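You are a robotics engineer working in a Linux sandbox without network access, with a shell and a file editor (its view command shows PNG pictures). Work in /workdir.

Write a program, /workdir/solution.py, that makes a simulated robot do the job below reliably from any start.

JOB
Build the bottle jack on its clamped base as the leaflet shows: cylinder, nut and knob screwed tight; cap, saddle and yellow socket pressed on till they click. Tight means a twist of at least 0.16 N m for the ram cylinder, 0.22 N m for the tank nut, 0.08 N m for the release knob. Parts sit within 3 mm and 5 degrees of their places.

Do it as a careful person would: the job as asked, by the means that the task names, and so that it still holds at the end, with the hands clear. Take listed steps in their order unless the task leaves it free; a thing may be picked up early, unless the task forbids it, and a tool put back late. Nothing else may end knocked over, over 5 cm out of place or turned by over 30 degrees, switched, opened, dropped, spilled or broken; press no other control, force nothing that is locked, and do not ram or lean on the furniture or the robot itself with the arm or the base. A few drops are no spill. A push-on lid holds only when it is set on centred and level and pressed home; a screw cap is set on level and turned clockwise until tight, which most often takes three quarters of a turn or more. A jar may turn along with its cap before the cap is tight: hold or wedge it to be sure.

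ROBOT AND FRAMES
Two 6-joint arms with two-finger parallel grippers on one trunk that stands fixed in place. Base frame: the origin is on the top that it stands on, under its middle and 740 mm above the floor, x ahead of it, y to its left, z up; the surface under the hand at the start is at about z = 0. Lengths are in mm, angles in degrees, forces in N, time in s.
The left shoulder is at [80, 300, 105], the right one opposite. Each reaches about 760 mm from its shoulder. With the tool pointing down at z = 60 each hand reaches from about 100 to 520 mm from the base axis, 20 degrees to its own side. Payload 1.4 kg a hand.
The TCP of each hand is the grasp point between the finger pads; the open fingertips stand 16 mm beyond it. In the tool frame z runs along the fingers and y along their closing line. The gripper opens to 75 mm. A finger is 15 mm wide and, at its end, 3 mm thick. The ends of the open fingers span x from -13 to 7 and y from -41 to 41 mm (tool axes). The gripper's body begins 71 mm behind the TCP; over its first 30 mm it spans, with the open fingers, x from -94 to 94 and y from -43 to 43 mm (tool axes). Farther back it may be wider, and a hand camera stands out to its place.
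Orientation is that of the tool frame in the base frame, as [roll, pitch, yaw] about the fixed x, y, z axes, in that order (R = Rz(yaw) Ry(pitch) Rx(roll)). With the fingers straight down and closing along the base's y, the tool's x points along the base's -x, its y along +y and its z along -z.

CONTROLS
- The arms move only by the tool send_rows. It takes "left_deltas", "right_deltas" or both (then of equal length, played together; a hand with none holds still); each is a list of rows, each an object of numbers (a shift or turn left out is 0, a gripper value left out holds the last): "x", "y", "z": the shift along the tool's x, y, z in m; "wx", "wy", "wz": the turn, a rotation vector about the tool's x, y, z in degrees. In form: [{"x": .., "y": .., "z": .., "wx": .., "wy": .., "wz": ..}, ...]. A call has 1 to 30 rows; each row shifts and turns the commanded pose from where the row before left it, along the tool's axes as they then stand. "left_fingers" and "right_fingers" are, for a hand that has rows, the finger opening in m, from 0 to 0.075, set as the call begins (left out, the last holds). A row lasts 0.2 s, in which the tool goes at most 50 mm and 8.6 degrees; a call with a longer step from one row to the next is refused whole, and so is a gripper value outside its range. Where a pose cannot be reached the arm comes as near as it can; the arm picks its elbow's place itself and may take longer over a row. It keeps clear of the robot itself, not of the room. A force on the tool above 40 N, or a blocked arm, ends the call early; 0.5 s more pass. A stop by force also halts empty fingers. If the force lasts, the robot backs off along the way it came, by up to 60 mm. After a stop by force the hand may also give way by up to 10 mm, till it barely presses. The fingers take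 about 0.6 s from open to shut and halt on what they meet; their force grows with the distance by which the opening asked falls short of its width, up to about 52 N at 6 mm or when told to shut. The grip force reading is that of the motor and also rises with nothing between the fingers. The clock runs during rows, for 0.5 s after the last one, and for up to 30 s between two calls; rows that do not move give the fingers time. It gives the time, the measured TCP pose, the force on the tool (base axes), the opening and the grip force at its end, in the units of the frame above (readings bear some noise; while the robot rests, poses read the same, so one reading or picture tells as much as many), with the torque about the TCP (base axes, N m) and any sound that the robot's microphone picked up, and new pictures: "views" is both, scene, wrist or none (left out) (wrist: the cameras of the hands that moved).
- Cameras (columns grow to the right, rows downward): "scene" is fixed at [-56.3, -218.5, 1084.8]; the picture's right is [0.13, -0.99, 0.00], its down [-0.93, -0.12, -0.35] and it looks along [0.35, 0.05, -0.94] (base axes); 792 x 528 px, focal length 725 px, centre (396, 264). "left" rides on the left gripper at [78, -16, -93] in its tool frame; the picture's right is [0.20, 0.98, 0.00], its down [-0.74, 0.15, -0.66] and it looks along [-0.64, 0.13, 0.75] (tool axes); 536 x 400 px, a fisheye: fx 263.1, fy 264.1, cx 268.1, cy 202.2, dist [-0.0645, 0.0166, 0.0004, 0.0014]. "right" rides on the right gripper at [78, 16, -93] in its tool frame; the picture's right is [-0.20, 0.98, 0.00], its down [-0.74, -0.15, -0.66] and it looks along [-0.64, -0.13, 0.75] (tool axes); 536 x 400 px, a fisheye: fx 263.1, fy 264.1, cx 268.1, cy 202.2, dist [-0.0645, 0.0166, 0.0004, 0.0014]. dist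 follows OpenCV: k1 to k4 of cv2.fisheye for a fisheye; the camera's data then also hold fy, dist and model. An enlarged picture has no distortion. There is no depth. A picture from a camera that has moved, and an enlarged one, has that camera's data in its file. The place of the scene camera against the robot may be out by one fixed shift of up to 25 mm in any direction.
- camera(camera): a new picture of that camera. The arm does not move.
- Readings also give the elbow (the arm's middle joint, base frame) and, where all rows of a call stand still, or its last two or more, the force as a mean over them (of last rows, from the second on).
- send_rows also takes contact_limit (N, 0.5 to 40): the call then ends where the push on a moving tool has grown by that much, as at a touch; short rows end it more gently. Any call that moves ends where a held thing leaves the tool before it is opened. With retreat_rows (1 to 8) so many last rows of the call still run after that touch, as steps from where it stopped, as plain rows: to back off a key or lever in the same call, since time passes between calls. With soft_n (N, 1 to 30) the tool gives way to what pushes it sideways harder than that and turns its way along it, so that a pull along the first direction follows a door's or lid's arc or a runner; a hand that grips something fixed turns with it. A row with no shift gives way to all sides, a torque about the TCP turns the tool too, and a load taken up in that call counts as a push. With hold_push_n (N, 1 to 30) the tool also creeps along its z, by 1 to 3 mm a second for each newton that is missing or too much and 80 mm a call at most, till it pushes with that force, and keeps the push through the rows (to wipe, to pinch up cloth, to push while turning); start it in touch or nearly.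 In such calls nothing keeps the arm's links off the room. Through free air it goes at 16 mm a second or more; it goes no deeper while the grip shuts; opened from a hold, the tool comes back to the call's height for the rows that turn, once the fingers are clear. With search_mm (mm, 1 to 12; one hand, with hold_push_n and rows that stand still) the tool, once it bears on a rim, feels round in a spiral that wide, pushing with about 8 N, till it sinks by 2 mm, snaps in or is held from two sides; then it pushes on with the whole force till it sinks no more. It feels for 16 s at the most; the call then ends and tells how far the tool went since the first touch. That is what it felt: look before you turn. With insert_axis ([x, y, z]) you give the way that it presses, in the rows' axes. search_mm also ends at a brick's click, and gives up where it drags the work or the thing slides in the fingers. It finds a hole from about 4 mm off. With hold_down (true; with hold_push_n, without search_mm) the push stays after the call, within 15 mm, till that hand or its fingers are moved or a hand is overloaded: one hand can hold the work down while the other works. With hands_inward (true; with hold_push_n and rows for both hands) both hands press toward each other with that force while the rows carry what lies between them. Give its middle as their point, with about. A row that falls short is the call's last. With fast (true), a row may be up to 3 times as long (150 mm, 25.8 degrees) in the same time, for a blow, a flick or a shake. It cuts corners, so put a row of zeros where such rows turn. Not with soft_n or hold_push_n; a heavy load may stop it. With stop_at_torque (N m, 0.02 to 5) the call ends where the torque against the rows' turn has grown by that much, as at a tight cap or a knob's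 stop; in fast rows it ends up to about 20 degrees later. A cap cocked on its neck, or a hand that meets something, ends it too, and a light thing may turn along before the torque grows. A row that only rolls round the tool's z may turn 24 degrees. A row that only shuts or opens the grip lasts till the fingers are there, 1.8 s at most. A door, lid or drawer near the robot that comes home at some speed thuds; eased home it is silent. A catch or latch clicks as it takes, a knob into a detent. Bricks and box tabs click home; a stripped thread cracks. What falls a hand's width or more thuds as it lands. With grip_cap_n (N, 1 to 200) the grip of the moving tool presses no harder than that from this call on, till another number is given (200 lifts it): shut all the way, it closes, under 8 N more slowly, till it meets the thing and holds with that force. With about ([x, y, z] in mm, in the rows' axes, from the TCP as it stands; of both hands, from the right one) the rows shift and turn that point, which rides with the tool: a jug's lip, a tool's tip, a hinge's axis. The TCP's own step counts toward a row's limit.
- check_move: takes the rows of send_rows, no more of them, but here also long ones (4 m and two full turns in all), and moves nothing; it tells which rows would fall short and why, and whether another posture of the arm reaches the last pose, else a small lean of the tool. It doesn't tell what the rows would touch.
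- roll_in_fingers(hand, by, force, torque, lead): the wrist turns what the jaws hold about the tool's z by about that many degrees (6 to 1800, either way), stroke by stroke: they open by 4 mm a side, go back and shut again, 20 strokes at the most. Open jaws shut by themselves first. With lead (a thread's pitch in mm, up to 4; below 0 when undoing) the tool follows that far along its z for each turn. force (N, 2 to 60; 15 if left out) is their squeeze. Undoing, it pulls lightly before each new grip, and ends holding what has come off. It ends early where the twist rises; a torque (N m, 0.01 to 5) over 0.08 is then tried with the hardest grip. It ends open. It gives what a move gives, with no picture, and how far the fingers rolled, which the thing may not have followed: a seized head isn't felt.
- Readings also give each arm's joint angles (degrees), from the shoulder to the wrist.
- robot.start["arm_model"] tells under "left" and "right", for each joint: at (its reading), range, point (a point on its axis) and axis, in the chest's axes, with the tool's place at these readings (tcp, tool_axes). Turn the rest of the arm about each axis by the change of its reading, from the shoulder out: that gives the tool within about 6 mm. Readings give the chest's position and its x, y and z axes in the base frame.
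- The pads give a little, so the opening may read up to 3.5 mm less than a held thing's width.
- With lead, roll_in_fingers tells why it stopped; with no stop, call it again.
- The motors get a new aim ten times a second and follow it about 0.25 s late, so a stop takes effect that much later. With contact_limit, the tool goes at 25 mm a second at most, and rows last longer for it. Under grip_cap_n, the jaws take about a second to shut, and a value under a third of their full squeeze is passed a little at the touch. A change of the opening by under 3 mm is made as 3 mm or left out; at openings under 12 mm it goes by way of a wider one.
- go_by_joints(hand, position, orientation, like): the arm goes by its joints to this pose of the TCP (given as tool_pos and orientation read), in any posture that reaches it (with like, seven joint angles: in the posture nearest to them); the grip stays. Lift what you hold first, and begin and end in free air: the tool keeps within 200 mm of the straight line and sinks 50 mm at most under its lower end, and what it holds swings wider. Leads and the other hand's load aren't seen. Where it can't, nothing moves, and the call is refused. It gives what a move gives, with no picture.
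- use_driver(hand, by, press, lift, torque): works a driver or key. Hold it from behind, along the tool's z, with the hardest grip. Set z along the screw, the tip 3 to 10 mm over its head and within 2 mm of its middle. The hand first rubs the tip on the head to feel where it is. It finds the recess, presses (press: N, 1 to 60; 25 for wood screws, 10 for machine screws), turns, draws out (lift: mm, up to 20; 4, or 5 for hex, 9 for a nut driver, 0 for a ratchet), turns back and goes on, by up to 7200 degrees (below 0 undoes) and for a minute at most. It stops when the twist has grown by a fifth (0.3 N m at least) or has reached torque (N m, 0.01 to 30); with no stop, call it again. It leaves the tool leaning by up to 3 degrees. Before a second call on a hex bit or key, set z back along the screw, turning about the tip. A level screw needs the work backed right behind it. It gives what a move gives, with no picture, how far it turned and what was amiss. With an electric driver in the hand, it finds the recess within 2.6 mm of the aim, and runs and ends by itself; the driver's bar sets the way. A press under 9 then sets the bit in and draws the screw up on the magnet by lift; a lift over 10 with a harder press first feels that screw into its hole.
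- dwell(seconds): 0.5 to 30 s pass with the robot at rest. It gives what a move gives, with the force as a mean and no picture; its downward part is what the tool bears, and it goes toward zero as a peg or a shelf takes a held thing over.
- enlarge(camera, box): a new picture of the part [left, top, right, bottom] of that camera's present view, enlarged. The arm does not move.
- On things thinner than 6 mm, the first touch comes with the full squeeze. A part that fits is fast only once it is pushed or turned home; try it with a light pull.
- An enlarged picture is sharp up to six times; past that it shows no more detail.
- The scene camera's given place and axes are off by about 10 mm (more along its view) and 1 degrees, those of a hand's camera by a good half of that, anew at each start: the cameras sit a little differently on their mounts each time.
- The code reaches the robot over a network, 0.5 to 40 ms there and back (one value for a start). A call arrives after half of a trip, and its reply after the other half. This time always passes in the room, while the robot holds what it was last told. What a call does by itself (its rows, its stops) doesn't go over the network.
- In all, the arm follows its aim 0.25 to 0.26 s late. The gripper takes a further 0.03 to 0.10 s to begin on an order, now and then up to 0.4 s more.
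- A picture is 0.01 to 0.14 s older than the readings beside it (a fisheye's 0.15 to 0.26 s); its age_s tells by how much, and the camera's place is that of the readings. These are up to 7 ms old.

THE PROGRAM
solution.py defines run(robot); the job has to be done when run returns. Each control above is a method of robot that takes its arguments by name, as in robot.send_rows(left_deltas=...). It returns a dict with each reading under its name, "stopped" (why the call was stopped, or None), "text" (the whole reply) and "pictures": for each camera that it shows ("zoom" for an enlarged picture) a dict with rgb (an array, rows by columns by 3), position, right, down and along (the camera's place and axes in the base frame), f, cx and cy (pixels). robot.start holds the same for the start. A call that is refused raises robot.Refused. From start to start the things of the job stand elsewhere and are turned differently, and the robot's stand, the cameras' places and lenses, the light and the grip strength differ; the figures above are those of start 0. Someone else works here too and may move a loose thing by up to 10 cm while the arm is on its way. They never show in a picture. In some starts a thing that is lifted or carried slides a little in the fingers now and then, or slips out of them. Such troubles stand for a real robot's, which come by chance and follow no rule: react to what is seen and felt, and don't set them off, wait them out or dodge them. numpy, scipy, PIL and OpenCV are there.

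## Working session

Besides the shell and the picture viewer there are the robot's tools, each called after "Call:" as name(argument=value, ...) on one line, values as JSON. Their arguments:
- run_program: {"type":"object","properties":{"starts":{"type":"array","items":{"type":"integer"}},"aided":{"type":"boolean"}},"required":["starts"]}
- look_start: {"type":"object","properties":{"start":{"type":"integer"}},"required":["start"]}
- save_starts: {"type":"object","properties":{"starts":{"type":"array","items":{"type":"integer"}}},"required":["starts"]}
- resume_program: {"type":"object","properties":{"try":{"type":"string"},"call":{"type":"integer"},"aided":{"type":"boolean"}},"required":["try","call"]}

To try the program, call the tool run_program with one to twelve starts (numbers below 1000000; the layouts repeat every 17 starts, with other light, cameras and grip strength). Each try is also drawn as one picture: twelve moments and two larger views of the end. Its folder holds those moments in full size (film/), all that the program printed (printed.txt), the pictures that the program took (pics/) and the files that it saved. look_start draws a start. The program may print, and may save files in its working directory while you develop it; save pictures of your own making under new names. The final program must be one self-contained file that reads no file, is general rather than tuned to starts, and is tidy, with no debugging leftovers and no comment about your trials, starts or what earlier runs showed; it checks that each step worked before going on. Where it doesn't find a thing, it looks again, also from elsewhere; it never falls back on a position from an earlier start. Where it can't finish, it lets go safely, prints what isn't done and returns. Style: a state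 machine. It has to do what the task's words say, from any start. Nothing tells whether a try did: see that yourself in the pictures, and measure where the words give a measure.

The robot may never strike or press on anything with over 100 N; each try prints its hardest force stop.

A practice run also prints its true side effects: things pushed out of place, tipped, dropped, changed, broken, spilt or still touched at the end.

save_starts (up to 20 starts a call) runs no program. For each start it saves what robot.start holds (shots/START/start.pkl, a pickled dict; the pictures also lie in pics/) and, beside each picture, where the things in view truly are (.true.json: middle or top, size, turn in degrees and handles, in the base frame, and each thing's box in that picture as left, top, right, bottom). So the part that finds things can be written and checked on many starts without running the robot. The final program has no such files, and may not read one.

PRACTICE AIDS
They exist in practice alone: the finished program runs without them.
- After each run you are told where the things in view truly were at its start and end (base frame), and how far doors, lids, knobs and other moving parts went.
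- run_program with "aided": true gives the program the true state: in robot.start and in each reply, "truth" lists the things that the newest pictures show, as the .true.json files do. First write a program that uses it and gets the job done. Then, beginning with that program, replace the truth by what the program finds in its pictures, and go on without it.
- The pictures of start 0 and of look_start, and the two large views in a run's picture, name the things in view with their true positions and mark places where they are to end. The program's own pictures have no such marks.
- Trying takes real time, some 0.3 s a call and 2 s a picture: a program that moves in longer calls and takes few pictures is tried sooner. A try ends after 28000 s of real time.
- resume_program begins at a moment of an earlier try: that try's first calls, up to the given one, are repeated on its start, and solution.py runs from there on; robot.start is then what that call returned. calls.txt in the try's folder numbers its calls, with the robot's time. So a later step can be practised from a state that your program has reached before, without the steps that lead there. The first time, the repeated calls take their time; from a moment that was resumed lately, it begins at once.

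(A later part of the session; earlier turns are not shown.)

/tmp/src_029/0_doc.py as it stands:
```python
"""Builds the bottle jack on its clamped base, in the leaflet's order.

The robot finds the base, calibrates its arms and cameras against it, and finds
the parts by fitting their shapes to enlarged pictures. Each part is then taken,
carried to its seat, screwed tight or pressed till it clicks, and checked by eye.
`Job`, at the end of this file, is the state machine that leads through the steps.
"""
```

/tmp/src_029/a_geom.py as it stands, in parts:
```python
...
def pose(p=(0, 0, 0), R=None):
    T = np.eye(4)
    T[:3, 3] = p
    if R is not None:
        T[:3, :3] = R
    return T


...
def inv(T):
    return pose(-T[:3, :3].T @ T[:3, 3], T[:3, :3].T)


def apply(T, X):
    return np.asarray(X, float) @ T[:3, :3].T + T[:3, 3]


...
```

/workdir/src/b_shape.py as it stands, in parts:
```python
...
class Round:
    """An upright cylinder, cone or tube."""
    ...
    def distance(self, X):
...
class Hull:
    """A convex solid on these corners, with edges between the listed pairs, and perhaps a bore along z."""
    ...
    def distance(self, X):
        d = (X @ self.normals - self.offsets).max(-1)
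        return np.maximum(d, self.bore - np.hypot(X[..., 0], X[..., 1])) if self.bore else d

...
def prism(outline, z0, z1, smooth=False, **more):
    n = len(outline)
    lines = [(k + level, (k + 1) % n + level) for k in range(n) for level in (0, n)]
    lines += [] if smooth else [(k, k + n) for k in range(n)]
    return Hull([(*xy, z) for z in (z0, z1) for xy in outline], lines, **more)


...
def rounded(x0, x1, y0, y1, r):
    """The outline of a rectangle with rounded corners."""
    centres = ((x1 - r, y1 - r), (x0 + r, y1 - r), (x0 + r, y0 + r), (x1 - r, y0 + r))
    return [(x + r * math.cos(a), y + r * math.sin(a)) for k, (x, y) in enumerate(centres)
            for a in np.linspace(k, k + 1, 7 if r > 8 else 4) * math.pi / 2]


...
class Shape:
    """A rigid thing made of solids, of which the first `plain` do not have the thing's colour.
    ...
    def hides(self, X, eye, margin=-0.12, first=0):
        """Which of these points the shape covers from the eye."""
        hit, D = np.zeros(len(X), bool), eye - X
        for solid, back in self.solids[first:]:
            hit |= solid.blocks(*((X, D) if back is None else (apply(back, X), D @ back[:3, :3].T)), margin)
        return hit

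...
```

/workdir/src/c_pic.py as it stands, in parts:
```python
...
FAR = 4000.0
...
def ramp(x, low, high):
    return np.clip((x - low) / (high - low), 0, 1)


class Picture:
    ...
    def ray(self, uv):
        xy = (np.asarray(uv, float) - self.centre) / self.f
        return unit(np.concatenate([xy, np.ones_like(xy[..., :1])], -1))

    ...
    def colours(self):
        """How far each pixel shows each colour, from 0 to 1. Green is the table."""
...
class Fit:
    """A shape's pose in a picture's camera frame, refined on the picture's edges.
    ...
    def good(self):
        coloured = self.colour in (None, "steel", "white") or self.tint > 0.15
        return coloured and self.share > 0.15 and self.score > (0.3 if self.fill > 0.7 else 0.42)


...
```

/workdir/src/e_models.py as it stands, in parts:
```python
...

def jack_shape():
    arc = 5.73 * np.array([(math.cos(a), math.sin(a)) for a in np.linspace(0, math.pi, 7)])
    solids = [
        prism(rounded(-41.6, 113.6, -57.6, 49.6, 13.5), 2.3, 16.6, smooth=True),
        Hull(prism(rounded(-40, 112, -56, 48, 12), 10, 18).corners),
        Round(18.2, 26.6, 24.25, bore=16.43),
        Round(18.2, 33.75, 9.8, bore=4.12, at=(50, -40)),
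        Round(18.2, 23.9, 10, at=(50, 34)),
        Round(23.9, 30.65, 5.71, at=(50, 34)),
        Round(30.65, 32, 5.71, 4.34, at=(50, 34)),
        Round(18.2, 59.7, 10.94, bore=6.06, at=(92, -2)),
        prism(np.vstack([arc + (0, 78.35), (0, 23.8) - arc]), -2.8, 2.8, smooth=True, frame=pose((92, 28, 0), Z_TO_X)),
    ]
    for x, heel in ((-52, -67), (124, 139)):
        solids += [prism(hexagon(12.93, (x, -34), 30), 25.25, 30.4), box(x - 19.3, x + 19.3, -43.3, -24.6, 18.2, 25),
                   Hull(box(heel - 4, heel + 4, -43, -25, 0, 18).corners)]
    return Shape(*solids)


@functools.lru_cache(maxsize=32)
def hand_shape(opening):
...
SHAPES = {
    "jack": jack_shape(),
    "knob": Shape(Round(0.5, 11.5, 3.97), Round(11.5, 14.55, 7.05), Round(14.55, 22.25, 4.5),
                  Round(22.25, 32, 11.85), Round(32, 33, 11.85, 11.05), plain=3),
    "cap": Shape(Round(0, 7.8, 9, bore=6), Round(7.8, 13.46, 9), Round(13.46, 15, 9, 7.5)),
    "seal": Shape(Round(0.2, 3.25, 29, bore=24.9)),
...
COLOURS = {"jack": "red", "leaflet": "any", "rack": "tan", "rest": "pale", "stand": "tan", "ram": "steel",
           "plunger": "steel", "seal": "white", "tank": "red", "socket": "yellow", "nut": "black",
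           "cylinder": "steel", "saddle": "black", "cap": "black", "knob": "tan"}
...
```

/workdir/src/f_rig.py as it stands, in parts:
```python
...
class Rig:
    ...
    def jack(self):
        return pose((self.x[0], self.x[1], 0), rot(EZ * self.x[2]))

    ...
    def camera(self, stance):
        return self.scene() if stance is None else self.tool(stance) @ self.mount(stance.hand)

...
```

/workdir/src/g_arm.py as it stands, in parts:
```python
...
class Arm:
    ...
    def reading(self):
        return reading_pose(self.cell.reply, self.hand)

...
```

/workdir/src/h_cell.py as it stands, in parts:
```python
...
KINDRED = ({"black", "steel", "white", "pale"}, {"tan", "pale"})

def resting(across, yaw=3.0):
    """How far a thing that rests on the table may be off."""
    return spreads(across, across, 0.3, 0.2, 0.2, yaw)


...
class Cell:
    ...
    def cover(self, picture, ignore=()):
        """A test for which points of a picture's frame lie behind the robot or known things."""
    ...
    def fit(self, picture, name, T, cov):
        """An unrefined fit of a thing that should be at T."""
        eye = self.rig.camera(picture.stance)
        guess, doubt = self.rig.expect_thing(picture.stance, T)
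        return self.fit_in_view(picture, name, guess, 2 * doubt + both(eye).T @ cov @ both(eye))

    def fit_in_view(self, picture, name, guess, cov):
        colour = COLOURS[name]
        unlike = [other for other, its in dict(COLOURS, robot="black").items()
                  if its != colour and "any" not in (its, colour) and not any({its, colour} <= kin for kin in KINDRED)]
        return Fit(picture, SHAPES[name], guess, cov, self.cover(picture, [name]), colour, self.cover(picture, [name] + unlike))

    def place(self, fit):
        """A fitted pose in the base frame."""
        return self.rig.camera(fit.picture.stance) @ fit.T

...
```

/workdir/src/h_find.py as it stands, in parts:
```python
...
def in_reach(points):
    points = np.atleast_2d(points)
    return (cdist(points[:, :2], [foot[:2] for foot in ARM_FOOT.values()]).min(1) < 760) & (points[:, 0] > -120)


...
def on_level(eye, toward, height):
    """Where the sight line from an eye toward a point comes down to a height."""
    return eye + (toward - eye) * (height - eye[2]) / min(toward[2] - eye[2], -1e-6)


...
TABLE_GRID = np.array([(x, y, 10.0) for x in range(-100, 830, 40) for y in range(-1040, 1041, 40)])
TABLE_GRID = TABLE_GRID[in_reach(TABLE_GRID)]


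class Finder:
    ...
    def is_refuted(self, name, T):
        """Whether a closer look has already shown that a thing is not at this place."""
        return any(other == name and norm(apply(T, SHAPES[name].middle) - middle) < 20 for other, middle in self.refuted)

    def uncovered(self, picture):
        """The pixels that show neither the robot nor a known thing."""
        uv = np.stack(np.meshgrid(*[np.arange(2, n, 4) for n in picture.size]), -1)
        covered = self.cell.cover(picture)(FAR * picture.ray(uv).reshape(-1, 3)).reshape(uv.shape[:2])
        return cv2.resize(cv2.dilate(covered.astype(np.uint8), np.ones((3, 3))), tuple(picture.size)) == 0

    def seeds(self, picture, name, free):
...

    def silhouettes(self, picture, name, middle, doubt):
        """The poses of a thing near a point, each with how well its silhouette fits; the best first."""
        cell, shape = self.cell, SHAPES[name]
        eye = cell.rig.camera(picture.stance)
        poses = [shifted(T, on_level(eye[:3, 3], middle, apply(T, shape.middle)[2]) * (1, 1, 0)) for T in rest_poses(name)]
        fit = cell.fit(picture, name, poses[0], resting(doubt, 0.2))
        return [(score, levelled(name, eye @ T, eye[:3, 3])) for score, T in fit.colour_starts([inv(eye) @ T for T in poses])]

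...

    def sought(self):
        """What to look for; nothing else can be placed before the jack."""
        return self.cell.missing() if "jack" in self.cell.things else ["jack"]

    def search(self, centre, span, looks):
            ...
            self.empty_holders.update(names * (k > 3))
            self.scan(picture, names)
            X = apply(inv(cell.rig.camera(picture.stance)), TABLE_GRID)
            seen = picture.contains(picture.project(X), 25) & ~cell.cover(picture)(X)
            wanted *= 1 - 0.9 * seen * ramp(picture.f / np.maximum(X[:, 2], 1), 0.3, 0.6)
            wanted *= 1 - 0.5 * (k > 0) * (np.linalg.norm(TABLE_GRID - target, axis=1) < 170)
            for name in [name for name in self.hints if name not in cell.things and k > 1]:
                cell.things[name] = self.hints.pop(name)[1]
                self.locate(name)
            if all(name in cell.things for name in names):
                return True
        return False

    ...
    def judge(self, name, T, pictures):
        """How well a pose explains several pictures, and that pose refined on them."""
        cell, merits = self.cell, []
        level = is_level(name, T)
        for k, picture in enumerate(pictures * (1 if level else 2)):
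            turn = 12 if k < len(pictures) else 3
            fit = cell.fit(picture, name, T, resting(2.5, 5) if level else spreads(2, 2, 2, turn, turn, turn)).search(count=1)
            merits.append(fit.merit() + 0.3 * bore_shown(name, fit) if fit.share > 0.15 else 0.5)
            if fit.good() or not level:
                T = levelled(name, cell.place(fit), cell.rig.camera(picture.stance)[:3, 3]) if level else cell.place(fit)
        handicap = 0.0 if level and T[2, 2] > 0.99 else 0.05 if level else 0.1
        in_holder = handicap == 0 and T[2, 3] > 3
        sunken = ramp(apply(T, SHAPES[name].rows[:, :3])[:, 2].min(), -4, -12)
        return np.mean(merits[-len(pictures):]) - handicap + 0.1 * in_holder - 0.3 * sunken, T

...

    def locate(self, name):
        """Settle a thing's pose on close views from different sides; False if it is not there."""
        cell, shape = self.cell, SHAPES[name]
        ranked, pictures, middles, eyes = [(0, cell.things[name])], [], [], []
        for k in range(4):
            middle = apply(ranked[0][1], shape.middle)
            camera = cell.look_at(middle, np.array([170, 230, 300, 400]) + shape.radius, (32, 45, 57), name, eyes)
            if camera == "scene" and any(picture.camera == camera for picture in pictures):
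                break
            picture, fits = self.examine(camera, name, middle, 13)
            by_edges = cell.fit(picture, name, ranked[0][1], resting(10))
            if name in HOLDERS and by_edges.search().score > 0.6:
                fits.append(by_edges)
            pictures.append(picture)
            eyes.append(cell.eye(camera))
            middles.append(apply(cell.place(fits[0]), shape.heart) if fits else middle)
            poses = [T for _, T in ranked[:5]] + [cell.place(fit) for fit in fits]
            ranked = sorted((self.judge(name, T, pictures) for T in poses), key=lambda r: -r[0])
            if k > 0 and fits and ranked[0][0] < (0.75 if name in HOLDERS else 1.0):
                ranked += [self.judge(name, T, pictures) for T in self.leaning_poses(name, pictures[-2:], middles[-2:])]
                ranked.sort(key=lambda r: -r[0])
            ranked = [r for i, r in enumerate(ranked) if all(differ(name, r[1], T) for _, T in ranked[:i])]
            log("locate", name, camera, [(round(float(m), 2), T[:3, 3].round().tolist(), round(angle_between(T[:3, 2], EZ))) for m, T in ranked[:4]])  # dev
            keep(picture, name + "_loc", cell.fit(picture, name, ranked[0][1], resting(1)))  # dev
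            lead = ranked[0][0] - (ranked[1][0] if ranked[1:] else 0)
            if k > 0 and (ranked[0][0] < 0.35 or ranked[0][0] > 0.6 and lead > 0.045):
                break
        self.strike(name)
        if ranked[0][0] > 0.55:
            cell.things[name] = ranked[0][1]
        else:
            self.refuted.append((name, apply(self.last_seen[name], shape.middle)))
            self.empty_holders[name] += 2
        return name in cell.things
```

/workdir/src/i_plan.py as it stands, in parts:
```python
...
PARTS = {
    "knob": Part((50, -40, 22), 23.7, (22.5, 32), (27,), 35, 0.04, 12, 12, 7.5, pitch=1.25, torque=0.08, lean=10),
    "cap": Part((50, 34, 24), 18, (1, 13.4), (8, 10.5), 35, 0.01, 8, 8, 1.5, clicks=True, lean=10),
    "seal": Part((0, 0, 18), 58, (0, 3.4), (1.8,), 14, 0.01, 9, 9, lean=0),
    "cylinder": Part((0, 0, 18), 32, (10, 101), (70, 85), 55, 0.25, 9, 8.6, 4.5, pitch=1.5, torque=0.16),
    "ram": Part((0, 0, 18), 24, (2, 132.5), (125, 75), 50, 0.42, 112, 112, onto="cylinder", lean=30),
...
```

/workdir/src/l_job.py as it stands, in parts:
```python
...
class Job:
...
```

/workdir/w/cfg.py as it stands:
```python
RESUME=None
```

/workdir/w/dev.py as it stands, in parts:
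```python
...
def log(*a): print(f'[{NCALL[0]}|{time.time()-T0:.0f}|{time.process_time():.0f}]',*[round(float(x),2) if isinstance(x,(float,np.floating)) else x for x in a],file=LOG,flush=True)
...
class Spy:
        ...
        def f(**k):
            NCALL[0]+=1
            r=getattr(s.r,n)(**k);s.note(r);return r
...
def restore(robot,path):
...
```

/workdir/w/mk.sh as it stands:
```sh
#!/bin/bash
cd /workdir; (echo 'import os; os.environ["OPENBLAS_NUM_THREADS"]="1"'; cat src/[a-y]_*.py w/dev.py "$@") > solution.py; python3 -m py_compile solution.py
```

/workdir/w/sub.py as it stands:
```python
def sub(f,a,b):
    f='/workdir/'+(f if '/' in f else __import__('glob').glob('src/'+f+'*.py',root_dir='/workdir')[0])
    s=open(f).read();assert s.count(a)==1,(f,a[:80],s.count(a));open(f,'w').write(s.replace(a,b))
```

View /workdir/w/t.png

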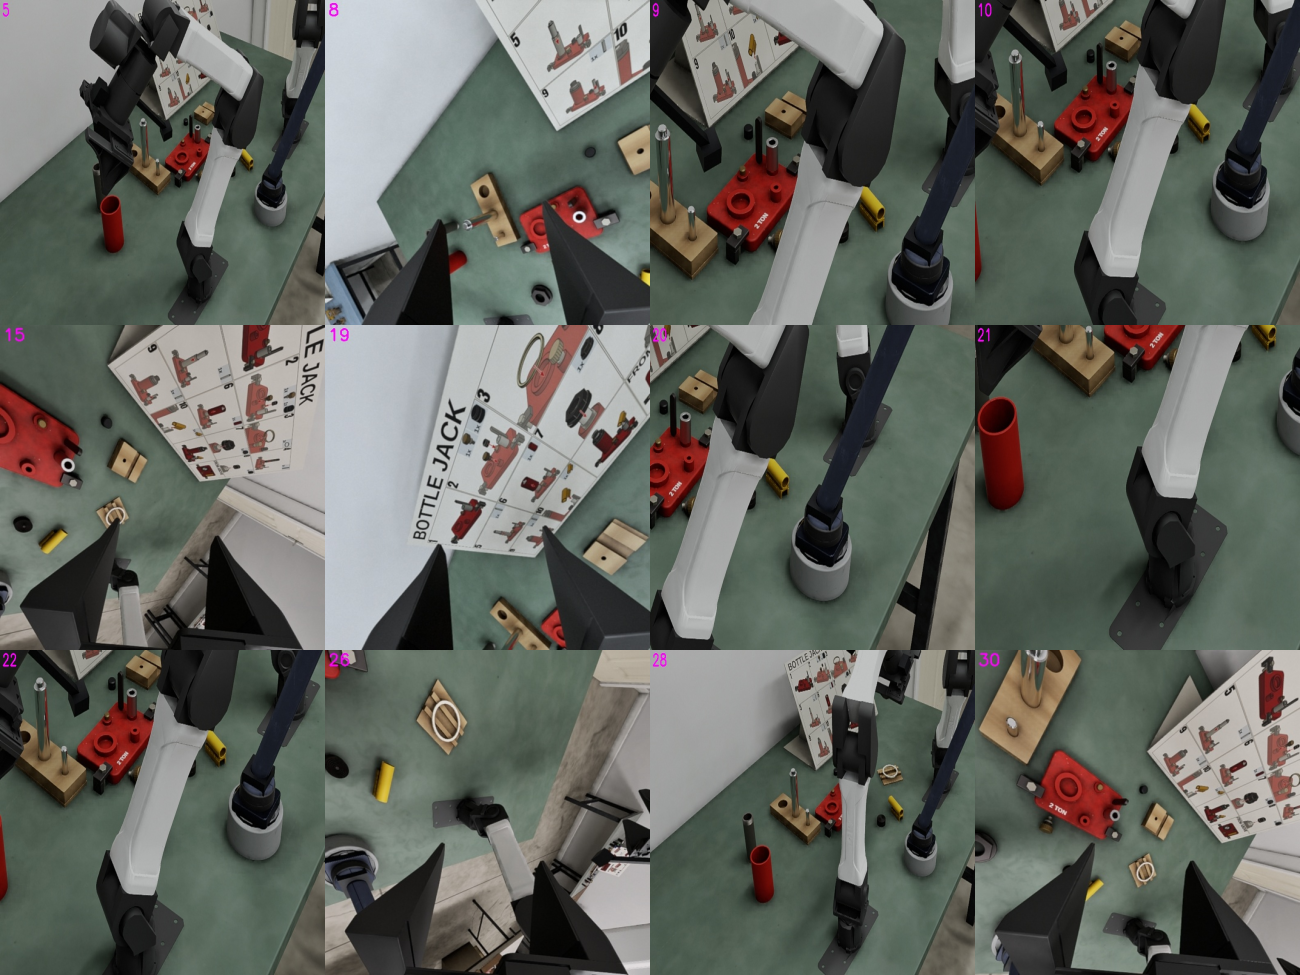

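```bash
cd /workdir/w; python3 - <<'EOF'
from sub import sub
# --- jack: body and fittings
sub('e_m','''def jack_shape():
    arc = 5.73 * np.array([(math.cos(a), math.sin(a)) for a in np.linspace(0, math.pi, 7)])
    solids = [
        prism(rounded(-41.6, 113.6, -57.6, 49.6, 13.5), 2.3, 16.6, smooth=True),
        Hull(prism(rounded(-40, 112, -56, 48, 12), 10, 18).corners),
        Round(18.2, 26.6, 24.25, bore=16.43),
        Round(18.2, 33.75, 9.8, bore=4.12, at=(50, -40)),
        Round(18.2, 23.9, 10, at=(50, 34)),
        Round(23.9''','''def jack_casting():
    """The red solids of the jack's base."""
    return [
        prism(rounded(-41.6, 113.6, -57.6, 49.6, 13.5), 2.3, 16.6, smooth=True),
        Hull(prism(rounded(-40, 112, -56, 48, 12), 10, 18).corners),
        Round(18.2, 26.6, 24.25, bore=16.43),
        Round(18.2, 33.75, 9.8, bore=4.12, at=(50, -40)),
        Round(18.2, 23.9, 10, at=(50, 34)),
    ]


def jack_fittings():
    """Its steel and black ones: stud, pump, link and clamps."""
    arc = 5.73 * np.array([(math.cos(a), math.sin(a)) for a in np.linspace(0, math.pi, 7)])
    solids = [
        Round(23.9''')
sub('e_m','''    return Shape(*solids)


@functools.lru_cache(maxsize=32)''','''    return solids


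@functools.lru_cache(maxsize=32)''')
sub('e_m','"jack": jack_shape(),','"jack": Shape(*jack_casting(), *jack_fittings()),')
sub('h_c','''        colour = COLOURS[name]
        unlike = [other for other, its in dict(COLOURS, robot="black").items()
                  if its != colour and "any" not in (its, colour) and not any({its, colour} <= kin for kin in KINDRED)]
        return Fit(picture, SHAPES[name], guess, cov, self.cover(picture, [name]), colour, self.cover(picture, [name] + unlike))
''','''        return Fit(picture, SHAPES[name], guess, cov, self.cover(picture, [name]),
                   COLOURS[name], self.cover(picture, [name] + unlike(name)))
''')
sub('h_c','''def resting(across''','''def unlike(name):
    """The things whose colour cannot be taken for this one's."""
    colour = COLOURS[name]
    return [other for other, its in dict(COLOURS, robot="black").items()
            if its != colour and "any" not in (its, colour) and not any({its, colour} <= kin for kin in KINDRED)]


def resting(across''')
sub('h_f','''TABLE_GRID = TABLE_GRID[in_reach(TABLE_GRID)]
''','''TABLE_GRID = TABLE_GRID[in_reach(TABLE_GRID)]
JACK_FITTINGS = Shape(*jack_fittings())
''')
sub('h_f','''    def uncovered(self, picture):
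        """The pixels that show neither the robot nor a known thing."""
        uv = np.stack(np.meshgrid(*[np.arange(2, n, 4) for n in picture.size]), -1)
        covered = self.cell.cover(picture)(FAR * picture.ray(uv).reshape(-1, 3)).reshape(uv.shape[:2])
        return cv2.resize(cv2.dilate(covered.astype(np.uint8), np.ones((3, 3))), tuple(picture.size)) == 0
''','''    def uncovered(self, picture, ignore=()):
        """The pixels that show neither the robot nor a known thing; the jack's fittings are never ignored."""
        uv = np.stack(np.meshgrid(*[np.arange(2, n, 4) for n in picture.size]), -1)
        X, view = FAR * picture.ray(uv).reshape(-1, 3), inv(self.cell.rig.jack()) @ self.cell.rig.camera(picture.stance)
        covered = self.cell.cover(picture, ignore)(X)
        if "jack" in ignore:
            covered |= JACK_FITTINGS.hides(apply(view, X), view[:3, 3], 1)
        return cv2.resize(cv2.dilate(covered.reshape(uv.shape[:2]).astype(np.uint8), np.ones((3, 3))), tuple(picture.size)) == 0
''')
sub('h_f','''    def silhouettes(self, picture, name, middle, doubt):''','''    def perches(self, picture, name):
        """The middles of such patches where their sight lines come down on other things; the fullest first."""
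        cell, shape, found = self.cell, SHAPES[name], []
        eye, half = cell.rig.camera(picture.stance), max((shape.high - shape.low).min() / 2, 6)
        mask = (picture.colours[COLOURS[name]] > 0.5) & self.uncovered(picture, {name, *unlike(name)} - {"robot"})
        for u, v, w, h, area in cv2.connectedComponentsWithStats(mask.astype(np.uint8))[2][1:]:
            if area < 40:
                continue
            toward = apply(eye, picture.ray((u + w / 2, v + h / 2)))
            line = np.linspace(*(on_level(eye[:3, 3], toward, height) for height in (min(eye[2, 3], 200), half)), 90)
            middle = line[np.r_[self.gaps(name, line[:-1], cell.things) < half, True].argmax()]
            extent = picture.f * shape.radius / max(apply(inv(eye), middle)[2], 30)
            touching = self.gaps(name, middle[None], cell.things)[0] < shape.radius
            if touching and 0.7 < math.hypot(w, h) / extent < 3.2 and area > 0.12 * extent ** 2:
                found.append((area / extent ** 2, middle))
        return [middle for _, middle in sorted(found, key=lambda f: -f[0])]

    def gaps(self, name, points, others):
        """How far these points of a part lie from the nearest of some other things."""
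        return np.min([SHAPES[other].distance(apply(inv(self.cell.things[other]), points), 80)
                       for other in others if other != name], 0)

    def silhouettes(self, picture, name, middle, doubt):''')
sub('h_f','''                self.locate(name)
            if all(name in cell.things for name in names):''','''                self.locate(name)
            for name in [name for name in names if name in PARTS and name in self.last_seen and k > 0]:
                self.find_perched(picture, name)
            if all(name in cell.things for name in names):''')
sub('h_f','''    def sought(self):''','''    def find_perched(self, picture, name):
        """Take a close look wherever a lost part may lie on or against another thing."""
        for middle in self.perches(picture, name)[:2]:
            if name not in self.cell.things and not self.is_refuted(name, pose(middle - SHAPES[name].middle)):
                log("perch", name, middle)  # dev
                self.cell.things[name] = pose(middle - SHAPES[name].middle)
                self.locate(name, 0.65)

    def sought(self):''')
sub('h_f','''        sunken = ramp(apply(T, SHAPES[name].rows[:, :3])[:, 2].min(), -4, -12)
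''','''        points = apply(T, SHAPES[name].rows[:, :3])
        sunken = ramp(min(points[:, 2].min(), 1.5 * self.gaps(name, points, ["jack"]).min()), -4, -12)
''')
sub('h_f','''    def locate(self, name):
''','''    def locate(self, name, least=0.55):
''')
sub('h_f','''            middles.append(apply(cell.place(fits[0]), shape.heart) if fits else middle)
''','''            spots = [apply(cell.place(fit), shape.heart) for fit in fits[:1]]
            if not any(fit.good() for fit in fits):
                spots = self.perches(picture, name) + spots
            middles.append(spots[0] if spots else middle)
''')
sub('h_f','if k > 0 and fits and ranked','if k > 0 and spots and ranked')
sub('h_f','if ranked[0][0] > 0.55:','if ranked[0][0] > least:')
EOF
cat > exp10.py <<'EOF'
def run(robot):
    robot=Spy(robot)
    try:
        c=restore(robot,RESUME);job=Job(robot);job.cell=job.finder.cell=c
        for a in c.arms.values(): a.aim=a.reading();a.held=None;a.load=0
        job.name=LOST;c.things.pop(LOST,None);job.finder.last_seen[LOST]=c.rig.jack()@pose(PARTS[LOST].seat);job.finder.empty_holders[LOST]=2
        nx=job.next_part
        def next_part(): return None
        job.next_part=next_part
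        job.run(job.locate);log('END',c.built)
    except Exception:
        import traceback;log(traceback.format_exc());print('CRASH')
EOF
echo "RESUME='/workdir/runs/036_start184/state_seal.pkl';LOST='seal'" > cfg.py; ./mk.sh w/cfg.py w/exp10.py
```

```text
(no output)
```

Call:
resume_program(try="036_start184", call=326)

```text
start 184: the program ran to its end; ended at 675 s after 61 calls; force stops 0; side effects: none; picture: runs/037_start184/film.png
truly, at the start (base frame, mm): tank seal middle [325.0, -295.0, 14.0], turned -103.0 degrees; jack ram middle [350.0, 281.0, 77.0], turned -111.0 degrees; oil tank middle [378.0, 454.0, 50.0], turned -98.0 degrees; pump plunger middle [296.0, 302.0, 36.0], turned -111.0 degrees; overload valve cap middle [130.0, -206.0, 8.0], turned 63.0 degrees; release knob middle [228.0, -187.0, 17.0], turned 80.0 degrees; ram cylinder middle [430.0, 51.0, 56.0], turned 111.0 degrees; tank nut middle [194.0, 117.0, 12.0], turned 155.0 degrees; jack saddle middle [401.0, -239.0, 8.0], turned 0.0 degrees; handle socket middle [433.0, -39.0, 16.0], turned 176.0 degrees; tube rack middle [357.0, 278.0, 13.0], turned -111.0 degrees; seal rest middle [325.0, -295.0, 6.0], turned -103.0 degrees; valve stand middle [380.0, -150.0, 11.0], turned -90.0 degrees; leaflet middle [614.0, -211.0, 133.0], turned -89.0 degrees
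truly, at the end (base frame, mm): tank seal middle [324.0, 86.0, 20.0], turned -51.0 degrees; jack ram middle [350.0, 281.0, 77.0], turned -111.0 degrees; oil tank middle [378.0, 454.0, 50.0], turned -98.0 degrees; pump plunger middle [296.0, 302.0, 36.0], turned -111.0 degrees; overload valve cap middle [358.0, 36.0, 32.0], turned 166.0 degrees; release knob middle [284.0, 36.0, 39.0], turned 62.0 degrees; ram cylinder middle [430.0, 51.0, 56.0], turned 111.0 degrees; tank nut middle [194.0, 117.0, 12.0], turned 155.0 degrees; jack saddle middle [401.0, -239.0, 8.0], turned 0.0 degrees; handle socket middle [433.0, -39.0, 16.0], turned 176.0 degrees; tube rack middle [357.0, 278.0, 13.0], turned -111.0 degrees; valve stand middle [380.0, -150.0, 11.0], turned -90.0 degrees; seal rest middle [325.0, -295.0, 6.0], turned -103.0 degrees; leaflet middle [614.0, -211.0, 133.0], turned -89.0 degrees
```

```bash
cd /workdir && wc -l src/* && cat w/mk.sh w/final.sh && cat src/l_job.py
```

```text
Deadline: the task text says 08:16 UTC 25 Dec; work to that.
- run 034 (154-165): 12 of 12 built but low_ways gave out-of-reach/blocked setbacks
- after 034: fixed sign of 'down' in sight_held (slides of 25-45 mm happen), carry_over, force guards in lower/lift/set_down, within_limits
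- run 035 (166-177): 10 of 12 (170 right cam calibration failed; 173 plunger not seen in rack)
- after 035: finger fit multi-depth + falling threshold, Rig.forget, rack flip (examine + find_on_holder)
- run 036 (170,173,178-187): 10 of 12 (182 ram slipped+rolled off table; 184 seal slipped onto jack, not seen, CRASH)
     7 src/0_doc.py
   100 src/a_geom.py
   180 src/b_shape.py
   292 src/c_pic.py
    89 src/d_kin.py
   107 src/e_models.py
   157 src/f_rig.py
   385 src/g_arm.py
   308 src/h_cell.py
   357 src/h_find.py
   303 src/i_plan.py
   279 src/k_work.py
   215 src/l_job.py
     3 src/z_run.py
  2782 total
#!/bin/bash
cd /workdir; (echo 'import os; os.environ["OPENBLAS_NUM_THREADS"]="1"'; cat src/[a-y]_*.py w/dev.py "$@") > solution.py; python3 -m py_compile solution.py
#!/bin/bash
cd /workdir; cat src/0_doc.py src/[a-z]_*.py | grep -v '# dev$' > solution.py; python3 -m py_compile solution.py; python3 -m pyflakes solution.py 2>/dev/null; wc -l solution.py
# ---------------------------------------------------------------------------
# The state machine. Each state does its step and names the next one; a step
# that does not work out raises a Setback, which leads to `recover`.
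# ---------------------------------------------------------------------------

PATIENCE = 12      # setbacks or fresh starts for one part


@contextlib.contextmanager
def excused():
    """Report a setback and go on."""
    try:
        yield
    except Setback as why:
        print(why)


class Job:
    def __init__(self, robot):
        self.cell = Cell(robot)
        self.finder = Finder(self.cell)
        self.name, self.legs, self.seat, self.tight, self.failed = None, [], None, False, None
        self.setbacks, self.starts = collections.Counter(), collections.Counter()

    def run(self, state):
        while state is not None:
            log("STATE", state.__name__, self.name)  # dev
            try:
                state = state()
            except (Setback, np.linalg.LinAlgError) as why:
                print(f"{state.__name__}: {why}")
                log("SETBACK", state.__name__, why)  # dev
                self.failed = self.failed if state == self.recover else state
                self.setbacks[self.name] += 1
                state = self.recover if self.setbacks[self.name] < PATIENCE else self.finish

    def park(self):
        for arm in self.cell.arms.values():
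            arm.park()

    def wake(self):
        for arm in self.cell.arms.values():
            arm.rise(300)
        self.park()
        return self.find_jack

    def find_jack(self):
        if "jack" not in self.cell.things and not self.finder.search(380 * EX, 330, 10):
            raise Setback("the jack's base is not to be seen")
        self.cell.sight_jack("scene")
        return self.calibrate

    def calibrate(self):
        for arm in self.cell.arms.values():
            if not self.cell.calibrate(arm):
                self.cell.rig.forget(arm.hand)
                raise Setback(f"the {arm.hand} hand's camera does not see the jack's base")
        return self.survey

    def survey(self):
        self.park()
        self.finder.search(self.cell.rig.jack()[:3, 3], 380, 14)
        self.cell.absent = set(self.cell.missing())
        return self.next_part

    def next_part(self):
        self.name = next((name for name in PARTS if name not in self.cell.built), None)
        self.legs, self.tight, self.cell.clicked, self.cell.tried = [], False, False, []
        snapshot(self.cell, str(self.name))  # dev
        return self.locate if self.name else self.finish

    def from_seat(self, T):
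        """How far a pose lies beside and above the seat of the part in hand."""
        x, y, z = apply(inv(self.cell.rig.jack()), T[:3, 3]) - PARTS[self.name].seat
        return math.hypot(x, y), z

    def locate(self):
        cell, name = self.cell, self.name
        self.starts[name] += 1
        if self.starts[name] > PATIENCE:
            return self.finish
        cell.absent.discard(name)
        self.finder.recheck(cell.shoot("scene", np.vstack([around(T[:3, 3], 90) for T in cell.things.values()])))
        return self.plan if not cell.missing() and self.finder.locate(name) else self.seek

    def seek(self):
        """Look for what has been moved or dropped: first near its last place, then all over."""
        cell, finder = self.cell, self.finder
        for name in cell.missing():
            if name in cell.missing() and name in finder.last_seen:
                finder.search(finder.last_seen[name][:3, 3] * (1, 1, 0), 140, 5)
        if self.name in cell.missing():
            finder.search(cell.rig.jack()[:3, 3], 420, 10)
        for name in set(cell.missing()) - {self.name}:
            cell.things[name] = finder.last_seen[name]
        if self.name in cell.missing():
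            self.setbacks[self.name] += 2
            finder.refuted.clear()
            raise Setback(f"the {self.name} is not to be seen")
        return self.locate

    def plan(self):
        self.legs, worth = plan_legs(self.cell, self.name, makeshift=False)
        if worth < -10:
            self.legs, _ = max((self.legs, worth), plan_legs(self.cell, self.name, makeshift=True), key=lambda plan: plan[1])
        if not self.legs:
            raise Setback(f"no hand can get at the {self.name}")
        self.cell.tried += [hold.tool() for hold in self.legs[0]]
        return self.take

    def take(self):
        cell, hold = self.cell, self.legs[0][0]
        take(cell, self.name, hold)
        self.tight = False
        self.finder.refuted.clear()
        if hold.sweep:
            self.seat = find_seat(cell, hold.arm.hand, self.name)
            return self.fasten
        lift(cell, hold.arm, hold.lift)
        return self.carry

    def carry(self):
        hold = self.legs[0][1]
        if self.legs[1:]:
            set_down(self.cell, hold)
            return self.locate
        self.cell.clicked = False
        self.seat = set_on(self.cell, self.name, hold)
        return self.fasten

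    def fasten(self):
        part, (taken, hold) = PARTS[self.name], self.legs[0]
        if part.pitch:
            screw(hold.arm, self.seat, hold.sweep, 0 if taken.sweep else 360 * part.stop / part.pitch - 180)
            self.tight = True
        elif part.clicks:
            click(self.cell, hold.arm, self.seat)
        let_go(self.cell, hold.arm)
        return self.check

    def check(self):
        """See that the part sits right. If it does not, or is not fastened yet, it is taken again."""
        cell, name, seen = self.cell, self.name, False
        fastened = self.tight if PARTS[name].pitch else cell.clicked or not PARTS[name].clicks
        for off in find_on_seat(cell, name, self.legs[0][1].arm.hand if self.legs else None):
            seen = True
            if not fastened:
                break
            if sits_right(name, off):
                cell.built.append(name)
                return self.next_part
        self.starts[name] += 1
        if seen:
            return self.plan if self.starts[name] <= PATIENCE else self.finish
        self.finder.strike(name)
        return self.locate

    def recover(self):
        """Free the hands, whatever has happened, and take the step up again."""
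        cell, name = self.cell, self.name
        cell.call("dwell", seconds=1)
        if name is None:
            return self.failed
        for arm in cell.arms.values():
            if arm.held and not arm.grips(name):
                self.finder.last_seen[name], self.finder.empty_holders[name] = arm.tool() @ arm.grip, 2
                arm.held, arm.load = None, 0.0
            elif arm.held and self.failed == self.fasten and PARTS[name].pitch:
                let_go(cell, arm)
            elif arm.held:
                beside, above = self.from_seat(arm.tool() @ arm.grip)
                if beside < 20 and above < PARTS[name].clear + 6:
                    lift(cell, arm, PARTS[name].clear + 6 - above)
                return self.carry if self.setbacks[name] % 2 else self.put_aside
            if arm.room() < 12:
                arm.jaws(max(arm.value("gripper_width"), jaw_opening(name, arm.width)))
                arm.withdraw()
        last = cell.things.get(name, self.finder.last_seen.get(name))
        if last is not None and self.from_seat(last)[0] < 40:
            return self.check
        if self.failed == self.take and self.setbacks[name] % 2 == 0:
            self.finder.strike(name)
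        return self.locate

    def put_aside(self):
        set_down(self.cell, plan_aside(self.cell, self.legs[0][1].arm))
        return self.review

    def review(self):
        """A part that will not go on may be held up by a loose one that has left its seat."""
        under = PARTS[self.name].over
        if not under or any(sits_right(under, off) for off in find_on_seat(self.cell, under)):
            return self.locate
        self.cell.built.remove(under)
        return self.next_part

    def finish(self):
        """Leave nothing in the hands, get them clear, and say what is left to do."""
        cell = self.cell
        for arm in cell.arms.values():
            with excused():
                if arm.held and self.from_seat(arm.tool() @ arm.grip)[0] > 20:
                    self.put_aside()
            with excused():
                if arm.held:
                    sink(arm, np.eye(4))
            with excused():
                if arm.held:
                    let_go(cell, arm)
            with excused():
                arm.park()
        left = [name for name in PARTS if name not in cell.built]
        print("Not done: " + ", ".join(left) if left else "The jack is built.")
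```

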